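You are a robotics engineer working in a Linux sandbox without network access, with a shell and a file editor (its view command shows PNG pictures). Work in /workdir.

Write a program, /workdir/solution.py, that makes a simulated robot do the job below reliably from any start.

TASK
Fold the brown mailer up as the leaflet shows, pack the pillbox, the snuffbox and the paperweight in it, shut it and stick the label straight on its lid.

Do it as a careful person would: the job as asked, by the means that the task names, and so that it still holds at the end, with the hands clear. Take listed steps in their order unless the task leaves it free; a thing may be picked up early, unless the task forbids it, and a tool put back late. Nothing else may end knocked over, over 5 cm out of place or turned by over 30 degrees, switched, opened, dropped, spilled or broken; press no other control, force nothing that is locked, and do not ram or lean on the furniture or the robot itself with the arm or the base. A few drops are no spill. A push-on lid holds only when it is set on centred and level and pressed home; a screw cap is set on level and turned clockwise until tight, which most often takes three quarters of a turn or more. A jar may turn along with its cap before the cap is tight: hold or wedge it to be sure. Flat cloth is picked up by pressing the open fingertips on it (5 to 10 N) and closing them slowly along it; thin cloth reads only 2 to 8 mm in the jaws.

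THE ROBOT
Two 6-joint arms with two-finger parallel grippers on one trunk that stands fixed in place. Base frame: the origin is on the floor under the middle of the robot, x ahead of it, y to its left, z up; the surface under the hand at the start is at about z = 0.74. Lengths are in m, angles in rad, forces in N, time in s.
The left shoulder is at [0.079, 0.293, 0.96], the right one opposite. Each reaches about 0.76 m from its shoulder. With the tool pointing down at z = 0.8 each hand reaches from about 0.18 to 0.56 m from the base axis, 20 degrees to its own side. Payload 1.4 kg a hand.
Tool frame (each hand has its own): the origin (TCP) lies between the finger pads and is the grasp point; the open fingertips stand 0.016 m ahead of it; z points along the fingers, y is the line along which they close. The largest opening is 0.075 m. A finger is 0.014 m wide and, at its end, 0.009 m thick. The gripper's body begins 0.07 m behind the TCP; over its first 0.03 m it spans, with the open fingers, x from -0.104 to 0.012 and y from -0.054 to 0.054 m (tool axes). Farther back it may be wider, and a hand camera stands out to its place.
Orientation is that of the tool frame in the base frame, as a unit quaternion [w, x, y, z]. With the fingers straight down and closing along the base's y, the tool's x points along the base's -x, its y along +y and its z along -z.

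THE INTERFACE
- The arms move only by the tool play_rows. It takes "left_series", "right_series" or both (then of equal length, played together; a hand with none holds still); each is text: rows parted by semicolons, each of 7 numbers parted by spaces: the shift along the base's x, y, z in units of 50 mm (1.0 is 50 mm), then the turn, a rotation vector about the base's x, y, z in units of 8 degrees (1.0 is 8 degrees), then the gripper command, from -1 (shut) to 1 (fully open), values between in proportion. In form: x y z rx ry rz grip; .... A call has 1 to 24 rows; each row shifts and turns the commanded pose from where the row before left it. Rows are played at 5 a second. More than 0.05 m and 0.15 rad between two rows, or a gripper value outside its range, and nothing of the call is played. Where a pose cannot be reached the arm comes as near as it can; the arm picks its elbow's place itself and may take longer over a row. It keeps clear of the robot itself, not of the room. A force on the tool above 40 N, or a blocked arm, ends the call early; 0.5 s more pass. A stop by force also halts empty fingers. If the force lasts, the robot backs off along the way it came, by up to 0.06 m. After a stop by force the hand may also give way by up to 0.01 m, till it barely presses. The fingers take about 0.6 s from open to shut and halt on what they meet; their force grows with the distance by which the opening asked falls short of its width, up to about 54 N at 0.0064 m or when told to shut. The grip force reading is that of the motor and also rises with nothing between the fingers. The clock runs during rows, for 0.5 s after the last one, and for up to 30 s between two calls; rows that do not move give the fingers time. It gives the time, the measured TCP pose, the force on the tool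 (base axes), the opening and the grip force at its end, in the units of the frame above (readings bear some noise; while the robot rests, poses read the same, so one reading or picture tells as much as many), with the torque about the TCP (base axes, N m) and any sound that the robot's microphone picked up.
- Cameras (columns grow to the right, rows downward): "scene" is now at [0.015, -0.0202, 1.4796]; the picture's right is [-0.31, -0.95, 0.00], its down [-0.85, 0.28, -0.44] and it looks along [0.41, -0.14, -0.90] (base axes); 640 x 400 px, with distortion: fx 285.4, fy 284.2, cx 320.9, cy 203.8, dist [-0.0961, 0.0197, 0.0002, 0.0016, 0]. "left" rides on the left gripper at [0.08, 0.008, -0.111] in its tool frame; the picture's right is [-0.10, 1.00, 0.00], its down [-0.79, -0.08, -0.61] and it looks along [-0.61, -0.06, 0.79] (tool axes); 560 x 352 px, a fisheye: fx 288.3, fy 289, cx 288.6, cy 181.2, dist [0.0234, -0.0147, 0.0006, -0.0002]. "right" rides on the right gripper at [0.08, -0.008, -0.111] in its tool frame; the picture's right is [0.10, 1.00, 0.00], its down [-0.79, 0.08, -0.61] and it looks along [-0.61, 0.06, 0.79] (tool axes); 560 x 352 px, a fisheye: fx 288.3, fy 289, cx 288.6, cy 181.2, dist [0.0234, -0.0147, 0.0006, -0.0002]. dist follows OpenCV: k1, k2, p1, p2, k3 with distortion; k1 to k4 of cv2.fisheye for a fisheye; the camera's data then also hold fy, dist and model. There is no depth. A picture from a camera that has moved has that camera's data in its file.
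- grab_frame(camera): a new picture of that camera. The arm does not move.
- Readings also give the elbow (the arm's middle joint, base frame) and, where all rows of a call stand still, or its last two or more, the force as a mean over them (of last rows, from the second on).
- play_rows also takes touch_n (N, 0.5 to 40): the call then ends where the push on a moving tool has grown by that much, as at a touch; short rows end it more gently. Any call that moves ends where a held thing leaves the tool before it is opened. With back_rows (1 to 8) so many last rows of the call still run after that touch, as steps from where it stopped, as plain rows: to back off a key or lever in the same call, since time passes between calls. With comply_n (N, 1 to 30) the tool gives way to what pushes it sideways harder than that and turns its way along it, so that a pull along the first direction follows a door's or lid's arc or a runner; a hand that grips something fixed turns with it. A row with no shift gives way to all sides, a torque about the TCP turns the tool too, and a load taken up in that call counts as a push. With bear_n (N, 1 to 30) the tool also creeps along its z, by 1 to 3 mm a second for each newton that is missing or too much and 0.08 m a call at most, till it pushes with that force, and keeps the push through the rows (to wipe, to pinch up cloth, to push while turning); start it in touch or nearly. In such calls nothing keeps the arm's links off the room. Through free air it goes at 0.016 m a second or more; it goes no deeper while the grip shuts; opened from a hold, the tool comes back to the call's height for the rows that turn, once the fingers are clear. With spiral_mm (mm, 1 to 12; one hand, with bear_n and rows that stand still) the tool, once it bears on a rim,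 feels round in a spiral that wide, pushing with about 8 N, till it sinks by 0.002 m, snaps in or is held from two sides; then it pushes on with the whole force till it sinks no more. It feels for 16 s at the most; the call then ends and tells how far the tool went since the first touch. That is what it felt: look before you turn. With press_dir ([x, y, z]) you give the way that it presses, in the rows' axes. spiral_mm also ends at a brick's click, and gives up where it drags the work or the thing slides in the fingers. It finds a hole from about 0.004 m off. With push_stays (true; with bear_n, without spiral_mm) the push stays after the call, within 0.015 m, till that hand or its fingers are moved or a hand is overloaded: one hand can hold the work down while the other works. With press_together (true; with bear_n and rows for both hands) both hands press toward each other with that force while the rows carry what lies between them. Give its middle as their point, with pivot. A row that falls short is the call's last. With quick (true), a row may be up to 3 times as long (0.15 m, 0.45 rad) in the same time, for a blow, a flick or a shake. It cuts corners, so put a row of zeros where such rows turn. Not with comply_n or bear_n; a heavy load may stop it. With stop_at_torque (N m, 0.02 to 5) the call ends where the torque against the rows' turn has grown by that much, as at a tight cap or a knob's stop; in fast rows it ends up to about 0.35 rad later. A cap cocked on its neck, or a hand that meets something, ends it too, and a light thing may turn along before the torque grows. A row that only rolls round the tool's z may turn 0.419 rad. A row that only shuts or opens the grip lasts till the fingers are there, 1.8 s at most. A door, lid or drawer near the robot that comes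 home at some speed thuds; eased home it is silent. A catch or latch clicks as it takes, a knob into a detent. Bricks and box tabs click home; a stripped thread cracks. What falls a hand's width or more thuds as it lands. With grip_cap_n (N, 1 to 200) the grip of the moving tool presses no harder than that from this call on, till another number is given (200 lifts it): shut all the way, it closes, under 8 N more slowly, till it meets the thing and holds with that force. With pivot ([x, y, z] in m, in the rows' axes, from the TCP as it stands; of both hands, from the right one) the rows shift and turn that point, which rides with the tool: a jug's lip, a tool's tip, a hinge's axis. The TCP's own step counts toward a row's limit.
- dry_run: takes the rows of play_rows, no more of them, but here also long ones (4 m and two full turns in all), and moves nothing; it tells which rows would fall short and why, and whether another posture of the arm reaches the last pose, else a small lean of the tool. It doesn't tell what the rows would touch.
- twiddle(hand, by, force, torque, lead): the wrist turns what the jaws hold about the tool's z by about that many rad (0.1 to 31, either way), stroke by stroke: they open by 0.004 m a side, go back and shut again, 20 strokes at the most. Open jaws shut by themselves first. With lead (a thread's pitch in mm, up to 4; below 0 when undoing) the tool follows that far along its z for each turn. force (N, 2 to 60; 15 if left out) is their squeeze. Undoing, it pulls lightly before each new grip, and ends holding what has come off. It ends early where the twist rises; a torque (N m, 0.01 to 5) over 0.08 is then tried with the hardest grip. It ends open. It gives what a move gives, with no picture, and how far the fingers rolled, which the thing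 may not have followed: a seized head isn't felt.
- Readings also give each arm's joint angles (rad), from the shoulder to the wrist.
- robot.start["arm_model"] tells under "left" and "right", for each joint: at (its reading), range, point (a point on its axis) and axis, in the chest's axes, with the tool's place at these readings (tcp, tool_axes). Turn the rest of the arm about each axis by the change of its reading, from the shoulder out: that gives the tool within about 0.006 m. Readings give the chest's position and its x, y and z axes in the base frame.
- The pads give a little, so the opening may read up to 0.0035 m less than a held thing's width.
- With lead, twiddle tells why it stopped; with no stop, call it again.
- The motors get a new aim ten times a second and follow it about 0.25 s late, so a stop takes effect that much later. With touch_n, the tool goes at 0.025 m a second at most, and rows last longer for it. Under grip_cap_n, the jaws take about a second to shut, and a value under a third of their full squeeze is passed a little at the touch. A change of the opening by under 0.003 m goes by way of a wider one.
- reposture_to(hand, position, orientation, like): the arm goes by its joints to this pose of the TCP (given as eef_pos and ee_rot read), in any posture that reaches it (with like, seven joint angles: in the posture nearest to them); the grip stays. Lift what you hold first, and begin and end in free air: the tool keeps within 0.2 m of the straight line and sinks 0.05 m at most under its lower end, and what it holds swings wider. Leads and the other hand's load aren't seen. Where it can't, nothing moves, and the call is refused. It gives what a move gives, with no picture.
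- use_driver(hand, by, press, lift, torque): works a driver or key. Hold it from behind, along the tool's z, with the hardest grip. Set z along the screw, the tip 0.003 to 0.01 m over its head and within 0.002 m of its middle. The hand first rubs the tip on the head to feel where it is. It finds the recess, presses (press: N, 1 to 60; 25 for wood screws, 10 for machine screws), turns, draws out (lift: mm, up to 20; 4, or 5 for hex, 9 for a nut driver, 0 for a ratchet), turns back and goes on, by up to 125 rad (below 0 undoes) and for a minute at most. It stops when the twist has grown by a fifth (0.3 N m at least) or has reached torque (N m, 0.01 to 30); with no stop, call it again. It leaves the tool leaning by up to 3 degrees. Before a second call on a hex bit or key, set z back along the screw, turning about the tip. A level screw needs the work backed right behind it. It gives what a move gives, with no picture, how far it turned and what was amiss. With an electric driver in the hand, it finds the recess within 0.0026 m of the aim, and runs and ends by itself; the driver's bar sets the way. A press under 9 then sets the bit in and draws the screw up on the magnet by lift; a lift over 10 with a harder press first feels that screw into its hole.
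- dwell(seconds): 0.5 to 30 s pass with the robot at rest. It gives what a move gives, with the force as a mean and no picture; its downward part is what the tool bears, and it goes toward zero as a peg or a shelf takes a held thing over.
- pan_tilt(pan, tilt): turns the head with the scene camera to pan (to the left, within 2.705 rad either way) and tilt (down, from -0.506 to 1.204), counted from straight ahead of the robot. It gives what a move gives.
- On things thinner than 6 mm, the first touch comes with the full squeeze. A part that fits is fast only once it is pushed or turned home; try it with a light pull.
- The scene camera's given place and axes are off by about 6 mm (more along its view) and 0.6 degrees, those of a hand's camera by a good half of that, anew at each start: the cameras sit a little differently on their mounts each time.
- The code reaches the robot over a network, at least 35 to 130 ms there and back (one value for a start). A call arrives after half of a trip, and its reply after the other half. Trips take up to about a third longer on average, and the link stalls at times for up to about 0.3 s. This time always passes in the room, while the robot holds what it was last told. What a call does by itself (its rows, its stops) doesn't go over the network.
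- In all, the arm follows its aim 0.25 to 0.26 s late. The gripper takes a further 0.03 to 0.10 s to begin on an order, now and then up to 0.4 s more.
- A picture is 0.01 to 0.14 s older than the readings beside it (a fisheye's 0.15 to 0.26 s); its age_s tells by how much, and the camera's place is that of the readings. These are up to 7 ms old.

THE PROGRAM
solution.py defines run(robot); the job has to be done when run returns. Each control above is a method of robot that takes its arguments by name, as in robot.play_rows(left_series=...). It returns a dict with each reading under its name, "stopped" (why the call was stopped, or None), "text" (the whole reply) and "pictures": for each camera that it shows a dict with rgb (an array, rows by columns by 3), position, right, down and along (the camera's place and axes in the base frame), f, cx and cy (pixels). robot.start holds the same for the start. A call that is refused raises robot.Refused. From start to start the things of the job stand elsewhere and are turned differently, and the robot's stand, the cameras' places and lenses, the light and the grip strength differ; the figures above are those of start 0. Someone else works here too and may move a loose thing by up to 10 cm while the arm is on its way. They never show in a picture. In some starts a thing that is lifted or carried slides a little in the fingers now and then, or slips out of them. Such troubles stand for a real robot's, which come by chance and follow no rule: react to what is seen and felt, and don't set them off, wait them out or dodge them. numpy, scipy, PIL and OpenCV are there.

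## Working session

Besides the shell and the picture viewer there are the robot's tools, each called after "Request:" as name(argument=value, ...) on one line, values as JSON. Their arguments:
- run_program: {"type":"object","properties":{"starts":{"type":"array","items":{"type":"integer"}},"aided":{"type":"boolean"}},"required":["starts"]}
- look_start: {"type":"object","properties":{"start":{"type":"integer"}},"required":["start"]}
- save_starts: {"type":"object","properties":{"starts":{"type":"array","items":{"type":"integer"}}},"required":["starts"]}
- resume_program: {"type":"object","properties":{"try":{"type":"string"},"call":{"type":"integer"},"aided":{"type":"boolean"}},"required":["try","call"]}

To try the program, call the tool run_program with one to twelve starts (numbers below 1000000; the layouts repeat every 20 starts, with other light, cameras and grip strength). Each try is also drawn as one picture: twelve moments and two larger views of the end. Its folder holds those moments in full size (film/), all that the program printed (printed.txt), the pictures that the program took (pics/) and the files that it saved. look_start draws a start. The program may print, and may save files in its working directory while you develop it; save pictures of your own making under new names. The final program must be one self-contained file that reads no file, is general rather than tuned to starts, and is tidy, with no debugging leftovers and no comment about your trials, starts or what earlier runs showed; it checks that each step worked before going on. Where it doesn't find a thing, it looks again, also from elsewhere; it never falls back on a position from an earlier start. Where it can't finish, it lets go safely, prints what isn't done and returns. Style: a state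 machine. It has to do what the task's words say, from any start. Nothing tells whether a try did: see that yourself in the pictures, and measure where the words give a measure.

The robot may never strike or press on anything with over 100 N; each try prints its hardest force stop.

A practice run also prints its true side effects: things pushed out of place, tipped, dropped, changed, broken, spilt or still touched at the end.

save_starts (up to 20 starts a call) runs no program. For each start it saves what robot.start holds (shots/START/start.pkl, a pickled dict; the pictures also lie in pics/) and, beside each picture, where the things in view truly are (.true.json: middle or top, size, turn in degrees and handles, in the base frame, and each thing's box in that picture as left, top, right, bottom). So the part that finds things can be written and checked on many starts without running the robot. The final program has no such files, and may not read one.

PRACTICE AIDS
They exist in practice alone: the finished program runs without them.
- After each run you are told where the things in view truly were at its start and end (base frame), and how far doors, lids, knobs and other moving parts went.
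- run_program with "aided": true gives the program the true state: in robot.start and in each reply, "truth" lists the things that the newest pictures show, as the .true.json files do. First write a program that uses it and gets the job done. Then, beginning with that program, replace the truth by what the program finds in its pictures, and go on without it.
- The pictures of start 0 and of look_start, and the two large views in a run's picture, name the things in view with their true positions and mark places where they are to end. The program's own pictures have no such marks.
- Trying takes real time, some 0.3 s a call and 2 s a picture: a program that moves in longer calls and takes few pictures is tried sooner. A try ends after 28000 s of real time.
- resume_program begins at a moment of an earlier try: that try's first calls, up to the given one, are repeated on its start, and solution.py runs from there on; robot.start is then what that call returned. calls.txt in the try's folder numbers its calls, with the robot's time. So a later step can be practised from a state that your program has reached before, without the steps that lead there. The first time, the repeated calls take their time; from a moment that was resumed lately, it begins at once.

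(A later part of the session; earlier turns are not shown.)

```bash
cd /workdir; cat src/k_job.py
```

```text
# -------------------------------------------------------- the state machine

FOLDING_X, BOXING_X, SHUTTING_X, LABELLING_YAW = 0.30, 0.412, 0.392, 30
FEEDER_REACH = 0.315
STRIP = ('outer', 'top', 'inner')
LOCKED_SIDE = {'outer': 90, 'top': 84, 'inner': 96, 'front ear': 90, 'back ear': 90}


class Job:
    """Each state checks its goal against the latest survey, acts if it isn't met, and names the next state."""

    def __init__(self, robot):
        self.rig = Rig(robot)
        self.eyes = Eyes(self.rig)
        self.attempts = Counter()
        self.to_do = ['fold the mailer', 'pack the things', 'shut the mailer', 'stick the label']
        self.mailer, self.label, self.hold, self.middle = None, None, None, 0.0
        self.spots, self.locked, self.fixed = {}, set(), {}

    def run(self):
        state = self.find_blank
        while state:
            state = self.step(state)

    def step(self, state):
        """Run one state. If an arm couldn't make its move, the state begins again after a new look."""
        try:
            return state()
        except (OutOfReach, self.rig.robot.Refused) as trouble:
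            self.attempt(f'go on: {trouble}'.split('[')[0], 3)
            let_go(self.rig)
            if self.label:
                self.survey()
            return state

    def attempt(self, what, most):
        """Count one more try at something, and give up after the most that it may take."""
        self.attempts[what] += 1
        if self.attempts[what] > most:
            raise Failure(f'could not {what}')

    def survey(self, expected=None, pose=None):
        """Look at the mailer again, given the likely angles of the hinges just worked on, or its likely new pose."""
        mailer, expected = self.mailer.placed(pose or self.mailer.pose), expected or {}
        self.rig.card = np.vstack([Shape(mailer).points(), Shape(mailer.folded(expected)).points()])
        self.mailer = self.eyes.survey(mailer, expected, self.fixed)
        self.rig.card = Shape(self.mailer).points()

    def site(self, x, yaw=0):
        return Pose.level(x, self.middle, yaw)

    def shutting_site(self):
        return Pose.level(SHUTTING_X, max(0.0, self.middle - 0.09), 0)

    def border(self):
        """The y beyond which the mailer is not worked on."""
        return max(self.middle, self.mailer.pose.p[1] - 0.01)

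    def stands_at(self, goal, along=0.012, across=0.02, turned=4):
        step = goal.step_to(self.mailer.pose)
        return abs(step[0]) < along and abs(step[1]) < across and abs(np.degrees(step[5])) < turned

    def move_mailer(self, goal):
        """Slide the half-folded mailer: by its side strips while they lie flat, later by its front wall."""
        self.attempt('slide the mailer into place', 16)
        if all(self.mailer[f'{hand} outer'] < 15 for hand in HANDS):
            drag_blank(self.rig, self.mailer.pose, goal, STRIP_HOLDS)
        else:
            drag_box(self.rig, self.mailer.pose, goal)
        self.survey(pose=goal)

    def put_back(self, x=BOXING_X):
        """Slide the mailer back if the work on it has pushed it off its site. Tells whether it had to."""
        strayed = not self.stands_at(self.site(x), 0.024, 0.035, 8)
        if strayed:
            self.move_mailer(self.site(x))
        return strayed

    # ------------------------------------------------------- getting ready

    def find_blank(self):
        self.attempt('find the flat mailer', 4)
        park(self.rig)
        blank = self.eyes.find_blank(self.attempts['find the flat mailer'])
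        if blank is None:
            return self.find_blank
        self.mailer = Mailer(blank)
        return self.calibrate

    def calibrate(self):
        """Calibrate each hand by the flat blank, anew if that has moved meanwhile."""
        for hand in HANDS:
            if not self.rig.arms[hand].sightings:
                self.attempt(f'calibrate the {hand} hand', 3)
                calibrate_hand(self.rig, hand, self.mailer.pose)
                park(self.rig)
                blank = self.eyes.find_blank(1)
                if blank is None or np.linalg.norm(blank.step_to(self.mailer.pose)[[0, 1, 5]] * (1, 1, 0.2)) > 0.004:
                    self.rig.arms[hand].forget()
                    return self.find_blank
                return self.calibrate
        return self.find_label

    def find_label(self):
        """Find the label on its feeder, and choose a site for the folding that keeps the hands clear of that."""
        self.label = self.eyes.find_label()
        self.rig.feeder = self.label * Pose((0.0453, 0, -FEEDER_SIZE[2] / 2))
        self.middle = max(0.0, self.rig.feeder.apply(lattice((-60, 60), (-59, 59), 0))[:, 1].max() + FEEDER_REACH)
        return self.clear_table

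    def clear_table(self):
        """Set aside the things that stand where the mailer is to be folded."""
        self.spots = self.eyes.find_things()
        crowding = [name for name, spot in self.spots.items() if in_the_way(spot.p, self.border())]
        if not crowding:
            self.survey()
            return self.centre_blank
        self.attempt('clear the table', 9)
        self.shift_thing(max(crowding, key=lambda name: self.spots[name].p[1]))
        return self.clear_table

    def others(self, name):
        return [spot.p for other, spot in self.spots.items() if other != name]

    def take_thing(self, name, packing):
        """Pick a thing up after a close look at it, and tell how it is held."""
        others = self.others(name)
        for _ in range(3):
            grasp = choose_grasp(self.rig, name, self.spots[name], others, packing)
            if grasp is None:
                return None
            before, spot = self.spots[name], self.eyes.look_closely(name, self.spots[name], grasp)
            if spot is None:
                return None
            self.spots[name] = spot
            if np.linalg.norm(spot.p - before.p) < 0.008:
                grasp = choose_grasp(self.rig, name, spot, others, packing) if name == 'snuffbox' else grasp
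                return grasp if grasp and pick(self.rig, spot.p, grasp) else None
        return None

    def shift_thing(self, name):
        grasp = self.take_thing(name, False)
        if grasp:
            goal = choose_aside(self.rig, name, grasp, self.border(), self.others(name))
            carry(self.rig, grasp, [goal.shifted(0.036 * EZ), goal])
        self.rig.move('left', [self.rig.aimed('left') * Pose((0, 0, -0.04))], 0.12)

    def centre_blank(self):
        if self.stands_at(self.site(FOLDING_X + 0.004)):
            return self.lift_back_wall
        self.attempt('slide the blank into place', 5)
        drag_blank(self.rig, self.mailer.pose, self.site(FOLDING_X + 0.002), FLAT_HOLDS)
        self.survey(pose=self.site(FOLDING_X))
        return self.centre_blank

    # --------------------------------------------------------------- folding

    def lift_back_wall(self):
        if self.mailer['back'] > 16 or self.mailer['back'] > 8 and self.mailer['lid'] > 15:
            return self.raise_back_wall
        self.attempt('lift the back wall', 6)
        lift_back(self.rig, self.mailer)
        self.survey({'back': 26, 'lid': 0, 'right wing': 0})
        return self.centre_blank if self.mailer['back'] < 4 else self.lift_back_wall

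    def raise_back_wall(self):
        if self.mailer['back'] > 74:
            return self.make_room
        if not self.put_back(FOLDING_X + 0.004):
            self.attempt('raise the back wall', 4)
            press_back(self.rig, self.mailer)
            self.survey({'back': 85, 'lid': 0, 'tuck': 0, 'left back ear': -20, 'right back ear': -20})
        return self.raise_back_wall

    def make_room(self):
        """Move the mailer away from the robot, so that a hand fits in front of it."""
        if self.stands_at(self.site(BOXING_X + 0.003), 0.012, 0.025, 6):
            return self.lift_front_wall
        self.move_mailer(self.site(BOXING_X + 0.004))
        return self.make_room

    def lift_front_wall(self):
        if self.mailer['front'] > 36:
            return self.raise_front_wall
        self.attempt('lift the front wall', 4)
        lift_front(self.rig, self.mailer)
        self.survey({'front': 50, 'back': self.mailer['back']})
        return self.make_room if self.mailer['front'] < 4 else self.lift_front_wall

    def raise_front_wall(self):
        tries = self.attempts['raise the front wall']
        if self.mailer['front'] > (85 if tries < 2 else 80):
            return self.fold_ears
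        if not self.put_back():
            self.attempt('raise the front wall', 4)
            press_front(self.rig, self.mailer, 3 * min(tries, 2))
            self.survey({'front': 87, 'left front ear': 0, 'right front ear': 0})
        return self.raise_front_wall

    def fold_ears(self):
        for hand in ('right', 'left'):
            tries = self.attempts[f'fold the {hand} ears']
            back, front = (self.mailer[f'{hand} {wall} ear'] < (78 if tries < 3 else 74) for wall in ('back', 'front'))
            if back or front:
                if not self.put_back():
                    self.attempt(f'fold the {hand} ears', 4)
                    fold_ears(self.rig, self.mailer, hand, ('back', 'front') if back else ('front',), 6 * min(tries, 2))
                    self.survey({f'{hand} back ear': 86, f'{hand} front ear': 86})
                return self.fold_ears
        self.fixed |= {name: self.mailer[name] for name in NAMES if name.endswith('ear')}
        return self.fold_sides

    def fold_sides(self):
        """Take a side wall one step on: kink it, raise it, or roll it in till its tab clicks."""
        hand = next((hand for hand in ('right', 'left') if hand not in self.locked), None)
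        if hand is None:
            self.to_do.remove('fold the mailer')
            return self.pack_things
        rig, side, strip = self.rig, self.mailer.side(hand), [f'{hand} {name}' for name in STRIP]
        outer, top, inner = (self.mailer[name] for name in strip)
        rig.clicked &= bool(outer > 65)
        if rig.clicked and outer > 80 and top + inner > 160:
            rig.clicked = False
            self.locked.add(hand)
            self.fixed |= {f'{hand} {name}': angle for name, angle in LOCKED_SIDE.items()}
            return self.fold_sides
        if self.put_back():
            return self.fold_sides
        edge, raised = strip_point(outer, top + inner), outer > 29 or top + inner > 45
        self.attempt(f'roll in the {hand} wall', 13)
        hold_floor(rig, self.mailer.side(OTHER[hand]))
        nudges, rolls = self.attempts['nudges'], self.attempts['rolls']
        leaning = min(self.mailer['front'] + 2, self.mailer['back']) < (88 if rolls > len(self.locked) else 85)
        if not nudges or leaning and nudges <= rolls + raised:
            self.attempts['nudges'] += 1
            nudge_walls(rig, side, self.mailer['back'])
            expected = {'front': 87, 'back': 88}
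        elif raised:
            self.attempts['rolls'] += 1
            roll_side(rig, side, edge, top + inner > 80)
            lock_side(rig, side)
            self.survey(dict(zip(strip, (90, 84, 96) if rig.clicked else (52, 45, 65))))
            return self.fold_sides
        elif 2 * outer + top + inner > 8:
            misses = self.attempts[f'raise the {hand} wall']
            self.attempts[f'raise the {hand} wall'] += 1
            raise_side(rig, side, edge, 2 * (misses % 3))
            expected = dict(zip(strip, (42, 23, 2)))
        else:
            crease_side(rig, side)
            expected = dict(zip(strip, (1, 18, 2)))
        leave_floor(rig, self.mailer.side(OTHER[hand]))
        self.survey(expected)
        return self.fold_sides

    # --------------------------------------------------------------- packing

    def pack_things(self):
        """Pack the next thing that is seen outside the box, or first set it where it can be grasped for that."""
        if self.put_back():
            return self.pack_things
        self.spots = self.eyes.find_things()
        left_out = [name for name, spot in self.spots.items() if not inside(spot.p, self.mailer.pose)]
        if not left_out:
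            self.to_do.remove('pack the things')
            return self.place_box
        name, box = left_out[0], self.mailer.pose
        self.attempt(f'pack the {name}', 6)
        if choose_grasp(self.rig, name, self.spots[name], [self.spots[other].p for other in left_out[1:]], True):
            taken = [box.local(spot.p)[1] / MM for other, spot in self.spots.items() if other not in left_out]
            slot = max(SLOTS, key=lambda v: min(slot_room(v, taken), SLOT_ROOM))
            if slot_room(slot, taken) < SLOT_ROOM:
                widen_slot(self.rig, box, slot, taken)
            grasp = self.take_thing(name, True)
            if grasp:
                pack(self.rig, name, grasp, box, slot)
        else:
            self.shift_thing(name)
        self.survey()
        return self.pack_things

    # -------------------------------------------------------------- shutting

    def place_box(self):
        if self.stands_at(self.shutting_site(), 0.012, 0.02, 5):
            return self.fold_wings
        self.move_mailer(self.shutting_site())
        return self.place_box

    def fold_wings(self):
        for hand in HANDS:
            if self.mailer[f'{hand} wing'] < 60:
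                self.attempt(f'fold the {hand} wing', 3)
                block_box(self.rig, self.mailer.side(OTHER[hand]))
                fold_wing(self.rig, self.mailer.side(hand), self.mailer['back'] + self.mailer['lid'] / 2)
                unblock_box(self.rig, self.mailer.side(OTHER[hand]))
                self.survey({f'{hand} wing': 86, 'lid': self.mailer['lid']})
                return self.fold_wings
        return self.fold_tuck

    def fold_tuck(self):
        if self.mailer['tuck'] > 32:
            return self.shut_lid
        self.attempt('fold the tuck', 3)
        fold_tuck(self.rig, self.mailer.side('right'), self.mailer['back'] + self.mailer['lid'] * 0.65)
        self.survey({'tuck': 50, 'lid': self.mailer['lid']})
        return self.fold_tuck

    def shut_lid(self):
        """Close the lid, and press it home till the walls stand square."""
        square = self.mailer['front'] > 86.5 and self.mailer['back'] > 88
        if is_shut(self.mailer) and self.attempts['presses'] > (0 if square else 2):
            self.to_do.remove('shut the mailer')
            return self.turn_box
        self.attempt('shut the lid', 12)
        self.fixed |= {f'{hand} wing': 88 for hand in HANDS}
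        if not self.stands_at(self.shutting_site(), 0.027, 0.045, 9):
            slide_box(self.rig, self.mailer.pose, self.shutting_site(), 32)
            self.survey(pose=self.shutting_site())
            return self.shut_lid
        if is_shut(self.mailer, NEARLY_SHUT):
            self.attempts['presses'] += 1
            press_lid(self.rig, self.mailer)
        else:
            close_lid(self.rig, self.mailer,
                      lambda box, angles: self.eyes.glance(self.mailer.placed(box), angles, self.fixed))
        self.survey({'front': 89, 'back': 91, 'lid': 90, 'tuck': 88})
        return self.shut_lid

    # ------------------------------------------------------------- labelling

    def turn_box(self):
        goal = Pose.level(0.415, 0, LABELLING_YAW)
        if self.stands_at(goal):
            return self.take_label
        self.attempt('turn the box for the label', 4)
        slide_box(self.rig, self.mailer.pose, goal)
        self.survey(pose=goal)
        return self.turn_box

    def take_label(self):
        self.attempt('take the label', 4)
        rig, box = self.rig, self.mailer.pose
        rig.play({'left': rig.swing('left', watch_pose(box, 'left').shifted(0.06 * EY))})
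        label = self.eyes.look_at_label(self.label)
        if label is None:
            self.label = self.eyes.find_label()
            return self.take_label
        hold = choose_hold(rig, label, box)
        take_label(rig, label, hold)
        self.hold = hold._replace(pitch=LAY_PITCH)
        rig.play({'right': rig.swing('right', label_pose(label_place(box), self.hold, *OVER_LID))})
        return self.stick_label

    def stick_label(self):
        rig, box = self.rig, self.mailer.pose
        slip = self.eyes.label_slip(self.hold)
        if slip is None:
            return self.take_label
        lay_label(rig, box, self.hold, slip)
        rig.play({'right': rig.swing('right', PARK['right'])})
        press_label(rig, box)
        self.survey()
        return self.check_parcel

    def check_parcel(self):
        """See that the lid is still shut and that the label lies straight on it."""
        if not is_shut(self.mailer):
            self.attempt('keep the lid shut', 3)
            press_lid(self.rig, self.mailer)
            self.survey({'lid': 90})
            return self.check_parcel
        label = self.eyes.label_on_lid(self.mailer.pose)
        if label is None or abs(wrap(label.yaw, 180)) > 6:
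            self.attempt('see the label lie straight on the lid', 1)
            press_label(self.rig, self.mailer.pose)
            self.survey()
            return self.check_parcel
        self.to_do.remove('stick the label')
        park(self.rig)
        return None


def run(robot):
    job = Job(robot)
    try:
        job.run()
    except (Failure, ValueError, robot.Refused) as trouble:
        print(f'Stopped: {trouble}. Not done: {", ".join(job.to_do)}.')
        let_go(job.rig)
    else:
        print('The mailer is folded, packed, shut and labelled.')
```

```bash
cd /workdir; cat src/h_lid.py src/e_moves.py
```

```text
# ------------------------------------------------------------------ the lid

WING_TOP = 151
STOPS = {'front': (-1, 48, (90, -22, 37)), 'back': (1, 20, (50, 18, 42))}
SQUARE_BACK, NEARLY_SHUT = 91, 22
TUCK_WEDGED, GRIP_DEPTH = 113, 24
PITCH_RANGE = (-50, 10)
TIGHTEST_WEDGE = (127, 30, 42)
# Each stop: the arguments of astride.
PRESS_HOME = [(70, 110, 16, 5), (72, 54, 16, 5), (79, 12, 24, 6), (90, -12, 24, 10)]


def drag_box(rig, box, goal):
    """Pinch the folded box by its front wall and slide it to the goal."""
    point, att, step = np.array([-WALL_U - 2, 10, 30]), (90, 0, 30), box.step_to(goal)
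    first, last, above = Side(box, 'right'), Side(goal, 'right'), np.array([0, 28, 50])
    rig.approach('right', first.pose(point + 2 * above, att), 0.04, [first.pose(point, att)])
    rig.grip('right', 0)
    way = [Side(box.nudged(step * share), 'right').pose(point, att) for share in np.linspace(0, 1, 5)[1:]]
    rig.move('right', way, 0.06, 20)
    rig.move('right', [last.leg(point, att, gap=20), last.leg(point + 1.5 * above, att)])


def block_box(rig, side):
    """Stand a fingertip against the front end of a side wall, so that the box cannot turn that way."""
    att = (0, -20, 35)
    point = np.array([-36, OUTER_V + CARD / 2 + side.reach(att, -EY) - 1, 28])
    legs = [side.pose(point + 12 * EY, att), side.pose(point, att)]
    rig.approach(side.hand, side.pose(point + (0, 50, 60), att), 0, legs)


def unblock_box(rig, side):
    rig.play({side.hand: let_up(rig, side.hand, side.vector((0, 60, 50)) * MM)})


def fold_wing(rig, side, back):
    """Pinch a wing of the upright lid and turn it far in, so that it springs back to square."""
    wall = Flap((WALL_U, WING_V, CARD / 2), EX, 108)
    wing, lean = Flap(wall.point(back), EY, 27, -EX), 48

    def leg(angle, gap=0, drawn=0):
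        pose = side.pose(wing.point(angle), tilted(90 - angle, lean)) * Pose((0, 0, -drawn * MM))
        return Leg(pose, gap * MM, np.r_[0, 0, 0, 0.15 * side.sign * EZ * (angle > 100)])

    start = leg(0, 36, 50)
    rig.approach(side.hand, leg(0, 36, 90).pose, start.gap, [start, leg(0, 36)])
    rig.move(side.hand, [leg(0)])
    rig.grip(side.hand, 0)
    rig.move(side.hand, [leg(angle) for angle in np.linspace(0, WING_TOP, 12)[1:]], spin=40)
    rig.robot.dwell(seconds=12)
    rig.move(side.hand, [leg(angle) for angle in np.linspace(WING_TOP, 92, 5)[1:]], spin=40)
    rig.move(side.hand, [leg(89, 24), leg(89, 24, 50)])


def fold_tuck(rig, side, back):
    """Pinch the tuck down to its hinge and bend it forwards."""
    hinge = Flap((WALL_U, 35, CARD / 2), EX, TUCK_U - WALL_U).point(back)
    tuck, first = Flap(hinge, EZ, 8, -EX), back - 90

    def leg(angle, gap, radius=8, give=0.0):
        push = np.array([2.5, 0, -6]) * (gap == 0) * np.clip(angle / 15, 0, 1) * give
        return side.leg(tuck.point(angle, radius), (90, 0, 22, -angle), push, gap)

    start = leg(first + 8, 44, 66)
    rig.approach(side.hand, start.pose.shifted(side.vector((-20, 40, 10)) * MM), start.gap, [start, leg(first + 8, 44)])
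    rig.move(side.hand, [leg(first + 4, 0)], 0.02)
    rig.grip(side.hand, 0)
    rig.move(side.hand, [leg(angle, 0, give=1) for angle in (20, 40, 60, 80)], spin=30)
    rig.robot.dwell(seconds=4)
    rig.move(side.hand, [leg(60, 0, give=0.4), leg(45, 0)], spin=30)
    rig.grip(side.hand, 0.03)
    rig.move(side.hand, [leg(45, 30, 70)])


class Straddle:
    """The jaws astride the lid's front edge, with the back wall, the lid and the tuck at these angles."""

    def __init__(self, side, back, lid, tuck):
        self.hinge = Flap((WALL_U, 5, CARD / 2), EX, LID_U - WALL_U).point(back)
        self.edge = Flap(Flap(self.hinge, EX, LID_LENGTH).point(back + lid), EX, 50)
        self.side, self.lid, self.tuck = side, back + lid, back + lid + tuck

    def leg(self, behind, ahead, clear=0.0, push=(0, 0)):
        """One fingertip `behind` the edge and `clear` of the lid, the other `ahead` of it on the tuck.

        `push` is along u and z.
        """
        rear, front = self.edge.point(self.lid, -behind, CARD / 2 + clear), self.edge.point(self.tuck, ahead, CARD / 2)
        u, _, z = rear - front
        gap, pitch = np.hypot(u, z), np.clip(np.degrees(np.arctan2(-z, u)), *PITCH_RANGE)
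        lever = gap / 2 * (sind(pitch) * EZ - cosd(pitch) * EX)
        pose = self.side.pose(front - lever if pitch > 0 else rear + lever, (90, 0, 42, pitch))
        return Leg(pose, gap * MM, self.side.wrench((push[0], 0, push[1]), lever * (clear > 1)))


def feel_lid(rig, side):
    """By the fingertips astride the lid's edge: the angles of lid and tuck, and each tip's distance from the edge."""
    def bearing(point, hinge):
        u, _, z = point - hinge
        return np.degrees(np.arctan2(z, u) + CARD / 2 / np.hypot(u, z)) % 360, np.hypot(u, z)

    tip, hinge = rig.tip(side.hand), Straddle(side, SQUARE_BACK, 0, 0).hinge
    tips = [side.local(tip.apply(way * rig.opening(side.hand) / 2 * EY)) for way in (-1, 1)]
    front, rear = sorted(tips, key=lambda point: point[0])
    lid, radius = bearing(rear, hinge)
    tuck, ahead = bearing(front, Flap(hinge, EX, LID_LENGTH).point(lid))
    return lid - SQUARE_BACK, tuck - lid, LID_LENGTH - radius, ahead


def wedge_tuck(rig, mailer):
    """Press the tuck down, far from its hinge, till it and the lid are wedged in the jaws. Tells whether they are."""
    side, start = mailer.side('right'), np.array([mailer['back'], mailer['lid'], mailer['tuck']])
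    lid = np.interp(mailer['back'] + mailer['lid'], (86, 104, 146), (6, 20, 50))
    goal, slope = np.array([SQUARE_BACK, lid, TUCK_WEDGED]), np.interp(lid, (6, 20, 50), (18, 32, 72))

    def leg(share, ahead, clear, force, slope):
        push = force * sind(slope), -force * cosd(slope)
        return Straddle(side, *(start + share * (goal - start))).leg(GRIP_DEPTH, ahead, clear, push)

    first = leg(-0.15 * (mailer['lid'] > 25), 38, 7, 0, 0)
    legs = [first, leg(0.3, 40, 6, 3.4, slope - 12), leg(0.65, 39, 4, 5.6, slope), leg(1, 31, 2, 7.5, slope)]
    above = first.pose.shifted(side.vector((-8, 25, 45)) * MM)
    rig.approach('right', above, first.gap, [first.pose.shifted(0.016 * EZ)])
    rig.move('right', legs, 0.04)
    if rig.opening('right') > rig.row['right'].gap + 0.006:
        return False
    for _ in range(2):
        _, tuck, behind, ahead = feel_lid(rig, side)
        if 90 < tuck < TUCK_WEDGED - 1:
            narrower = np.radians(TUCK_WEDGED + 4 - tuck) * min(behind, ahead) * 0.85
            rig.grip('right', rig.row['right'].gap - np.clip(narrower, 3.2, 7) * MM)
    return feel_lid(rig, side)[1] > 105


def lower_lid(rig, box, wedge, goal, enough):
    """Carry the lid down with the tuck wedged against it, harder if need be. Tells whether it came far enough.

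    A tuck that is bent too far would stay slack in the box, so the jaws then bear down less.
    """
    side, (tuck, *tips) = Side(box, 'right'), wedge

    def leg(angle, share, more):
        usual = np.array([np.interp(angle, (20, 45, 68), parts) for parts in ((-1.6, -1.2, 0), (-7.5, -5, -5))])
        push = share * usual + more * np.array([-0.45, -0.89])
        return Straddle(side, SQUARE_BACK, angle, tuck).leg(*tips, 0, push)._replace(gap=None)

    for more in (0, 2.5, 5, 8):
        lid, bend = feel_lid(rig, side)[:2]
        if lid >= enough:
            return True
        angles = [goal] if more else np.linspace(lid + 5, goal, 3)
        rig.move('right', [leg(angle, np.interp(bend, (123, 140), (1, 0.5)), more) for angle in angles], 0.05)
    return feel_lid(rig, side)[0] >= enough


def astride(box, lid, tuck, ahead, down):
    """A leg that presses on the lid with one fingertip; the other is where a tuck at this angle would be."""
    return Straddle(Side(box, 'right'), SQUARE_BACK, lid, tuck).leg(GRIP_DEPTH, ahead, 0, (0, -down))


def leave_lid(rig):
    hand = rig.aimed('right')
    off, clear, away = (hand.shifted(up * EZ) for up in (0.008, 0.025, TABLE_Z + 0.185 - hand.p[2]))
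    rig.move('right', [Leg(None, push=NO_PUSH), off, Leg(clear, OPENING), away])


def stand_stop(rig, side, wall):
    """Stand the fingertips at the foot of the front or back wall, so that the box cannot slide that way."""
    way, w, att = STOPS[wall]
    foot = np.array([way * (WALL_U + CARD / 2 + side.reach(att, -way * EX) + 0.5), w, side.reach(att, -EZ)])
    hold_down(rig, side, foot, att, np.array([-2 * way, 0, -14]), above=(20 * way, 20, 60), near=(12 * way, 0, 8))


def close_lid(rig, mailer, locate):
    """Shut the lid with the right hand, while the left one first keeps the box from sliding and then watches it.

    `locate` finds the box, given its last pose and, for any pose, the angles that the hinges then seem to have.
    """
    def angles(box):
        return {'back': SQUARE_BACK, 'lid': feel_lid(rig, Side(box, 'right'))[0], 'tuck': wedge[0] + 6}

    stand_stop(rig, mailer.side('left'), 'back' if mailer['lid'] > 25 else 'front')
    wedged = wedge_tuck(rig, mailer)
    wedge = np.minimum(feel_lid(rig, mailer.side('right'))[1:], TIGHTEST_WEDGE)
    half_shut = wedged and all(lower_lid(rig, mailer.pose, wedge, *stage) for stage in ((22, 14), (46, 39)))
    rig.play({'left': let_up(rig, 'left', -0.08 * rig.aimed('left').R[:, 2])})
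    box = half_shut and locate(mailer.pose, angles)
    if box and lower_lid(rig, box, wedge, 69, 64):
        box = locate(box, angles) or box
        rig.move('right', [astride(box, *key) for key in PRESS_HOME], 0.05)
        rig.robot.dwell(seconds=6)
    else:
        rig.move('right', [Leg(None, OPENING, NO_PUSH)])
    leave_lid(rig)


def is_shut(mailer, gape=2.5):
    return mailer['back'] + mailer['lid'] > 180 - gape


def press_lid(rig, mailer):
    """Press home a lid whose tuck is inside the box, and squeeze the front wall upright against the tuck."""
    pressed, before, squeeze = (astride(mailer.pose, 90, *jaws, 10) for jaws in ((-10, 26), (35, 26), (104, 14)))
    touch = pressed.pose.shifted((8 + (LID_LENGTH - GRIP_DEPTH) * sind(mailer['back'] + mailer['lid'])) * MM * EZ)
    rig.approach('right', touch.shifted(0.04 * EZ), pressed.gap, [touch, pressed], 0.05)
    rig.move('right', [before, squeeze], 0.012, 15)
    rig.robot.dwell(seconds=12)
    rig.move('right', [before], 0.012, 15)
    leave_lid(rig)


# ------------------------------------------------------------ basic moves

class Side:
    """The mailer's frame as one hand sees it, in mm: u towards the lid, w out to that hand's side, z up.

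    An attitude is (yaw, lean along u, lean along w), in degrees; yaw 90 has the hand's camera outwards.
    A fourth angle, if given, pitches the hand so placed towards the lid.
    """

    def __init__(self, box, hand):
        self.box, self.hand, self.sign = box, hand, SIDE[hand]

    def pose(self, point, att):
        yaw, ahead, out, pitch = (*att, 0)[:4]
        axes = attitude(-self.sign * yaw, np.hypot(ahead, out), np.degrees(np.arctan2(self.sign * out, ahead)))
        return self.box * Pose(np.multiply(point, (MM, self.sign * MM, MM)), about(EY, pitch) @ axes)

    def vector(self, parts):
        return self.box.R @ np.multiply(parts, (1, self.sign, 1))

    def wrench(self, push, lever=(0, 0, 0)):
        """Force and torque at the tip point for a push that acts `lever` away from it."""
        return np.r_[self.vector(push), np.cross(self.vector(lever) * MM, self.vector(push))]

    def leg(self, point, att, push=(0, 0, 0), gap=None):
        return Leg(self.pose(point, att), None if gap is None else gap * MM, self.wrench(push))

    def reach(self, att, direction):
        """How far the shut, rounded fingertips stand out from the tip point in this direction."""
        x, y, z = self.pose((0, 0, 0), att).R.T @ self.vector(direction)
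        return 2 * abs(x) + 4.5 * abs(y) + 3 * (1 - z)

    def local(self, point):
        return self.box.local(point) * (1, self.sign, 1) / MM


def tilted(yaw, lean):
    """The attitude of a hand that leans towards its camera, so that its two fingertips stay level."""
    return yaw, -lean * cosd(yaw), lean * sind(yaw)


def hold_down(rig, side, point, att, force, gap=0, above=(0, 0, 70), near=(0, 0, 12)):
    """Press down with the fingertips, less hard if the arm cannot. `above` and `near` are stops on the way in."""
    point, push = np.array(point, float), -force * EZ if np.isscalar(force) else force
    rows = rig.swing(side.hand, side.pose(point + above, att), gap * MM)
    rows += rig.line(side.hand, [side.leg(point + near, att)], after=rows[-1])
    for share in (1, 0.8, 0.65):
        legs = [side.leg(point, att), side.leg(point, att, share * push)]
        if rig.play({side.hand: rows + rig.line(side.hand, legs, 0.04, after=rows[-1] if rows else None)}):
            return
        if np.linalg.norm(side.local(rig.tip(side.hand).p) - point) > 20:
            break
        rows = []
    raise OutOfReach(f'the {side.hand} hand cannot hold the mailer down')


def let_up(rig, hand, shift):
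    """Rows that take the push off and draw the hand back."""
    return rig.line(hand, [Leg(None, push=NO_PUSH), rig.aimed(hand).shifted(shift)], 0.12)


def stroke(rig, hand, legs, speed=0.06, spin=35.0):
    """Move one hand through legs while the other, if it holds the card down, takes up its sideways push."""
    rows = {hand: rig.line(hand, legs, speed, spin)}
    holder, before = rig.row[OTHER[hand]], rig.row[hand].push[:3]
    if holder.push[2] < -5:
        lever = rig.aimed(hand).p - rig.aimed(OTHER[hand]).p
        forces = [row.push[:3] - before for row in rows[hand]]
        shares = [np.r_[0.35 * force[:2], 0, 0, 0, 0.45 * np.cross(lever, force)[2]] for force in forces]
        rows[OTHER[hand]] = [holder._replace(push=holder.push - share) for share in shares]
    return rig.play(rows)


DRAG_FOLLOWS = 0.82
FLAT_HOLDS = [((u, 80, CARD), (8, ahead, 10)) for ahead in (0, -10, 10) for u in (80, 115, 45, 15)]
STRIP_HOLDS = [((-22, 188, CARD), (yaw, ahead, 14)) for ahead in (0, 8, -8) for yaw in (8, 20)]


def way_along(box, step, hand):
    """A hand's side of the mailer at stops along a step of the mailer's pose."""
    count = 1 + int(abs(step[5]) / 0.15)
    return [Side(box.nudged(step * k / count), hand) for k in range(count + 1)]


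def with_rub(legs, force):
    """The legs with a push along their way added, against the friction of what is slid."""
    rubs = [np.r_[force * unit(b.pose.p - a.pose.p + 1e-9), 0, 0, 0] for a, b in zip(legs, legs[1:])]
    return [leg._replace(push=leg.push + rub) for leg, rub in zip(legs, rubs[:1] + rubs)]


def drag_blank(rig, box, goal, holds):
    """Press on the card with both hands and draw it to the goal. It slips, so the hands go a little farther.

    Each hand takes the first of the holds, each a point and an attitude, that leaves it room.
    """
    above, legs = {}, {}
    for hand in HANDS:
        way = way_along(box, box.step_to(goal) / DRAG_FOLLOWS, hand)
        first, last = way[0], way[-1]
        point, att = max(holds, key=lambda hold: min(0.04, rig.room(hand, [first.pose(*hold), last.pose(*hold)])))
        above[hand] = rig.swing(hand, first.pose(point + 70 * EZ, att), 0)
        stops = [side.leg(point, att, -7 * EZ) for side in way]
        legs[hand] = [first.leg(point + 10 * EZ, att), first.leg(point, att), stops[0], *with_rub(stops, 3.5)]
        legs[hand] += [stops[-1], Leg(None, push=NO_PUSH)]
        legs[hand] += [last.pose(np.add(point, way_out), att) for way_out in ((0, 0, 15), (-15, 25, 60))]
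    rig.play(above)
    return rig.play(rig.together(legs, 0.06))


def slide_box(rig, box, goal, lean=16):
    """Clamp the box between the hands by its side walls and slide it to the goal. The hands lean outwards."""
    above, legs, wall = {}, {}, np.array([0, 100, 32])
    atts = [(yaw, ahead, lean) for ahead in (0, -8, 8, -15, 15, -24, 24) for yaw in (8, 0, 16, -10)]
    for hand in HANDS:
        way = way_along(box, box.step_to(goal), hand)
        first, last = way[0], way[-1]
        ends = [(side, wall + off) for side in (first, last) for off in ((0, 5, 0), (0, 20, 65))]
        att = max(atts, key=lambda att: min(0.03, rig.room(hand, [side.pose(point, att) for side, point in ends])))
        above[hand] = rig.swing(hand, first.pose(wall + (0, 15, 71), att), 0)
        clamps = [side.leg(wall + 5 * EY, att, -5 * EY) for side in way]
        legs[hand] = [first.leg(wall + way_in, att) for way_in in ((0, 15, 11), (0, 13, 0))]
        legs[hand] += [clamps[0], *with_rub(clamps, 1.5), clamps[-1]]
        legs[hand] += [last.leg(wall + way_out, att) for way_out in ((0, 8, 1), (0, 18, 5), (0, 20, 61))]
    rig.play(above)
    return rig.play(rig.together(legs, 0.05))
```

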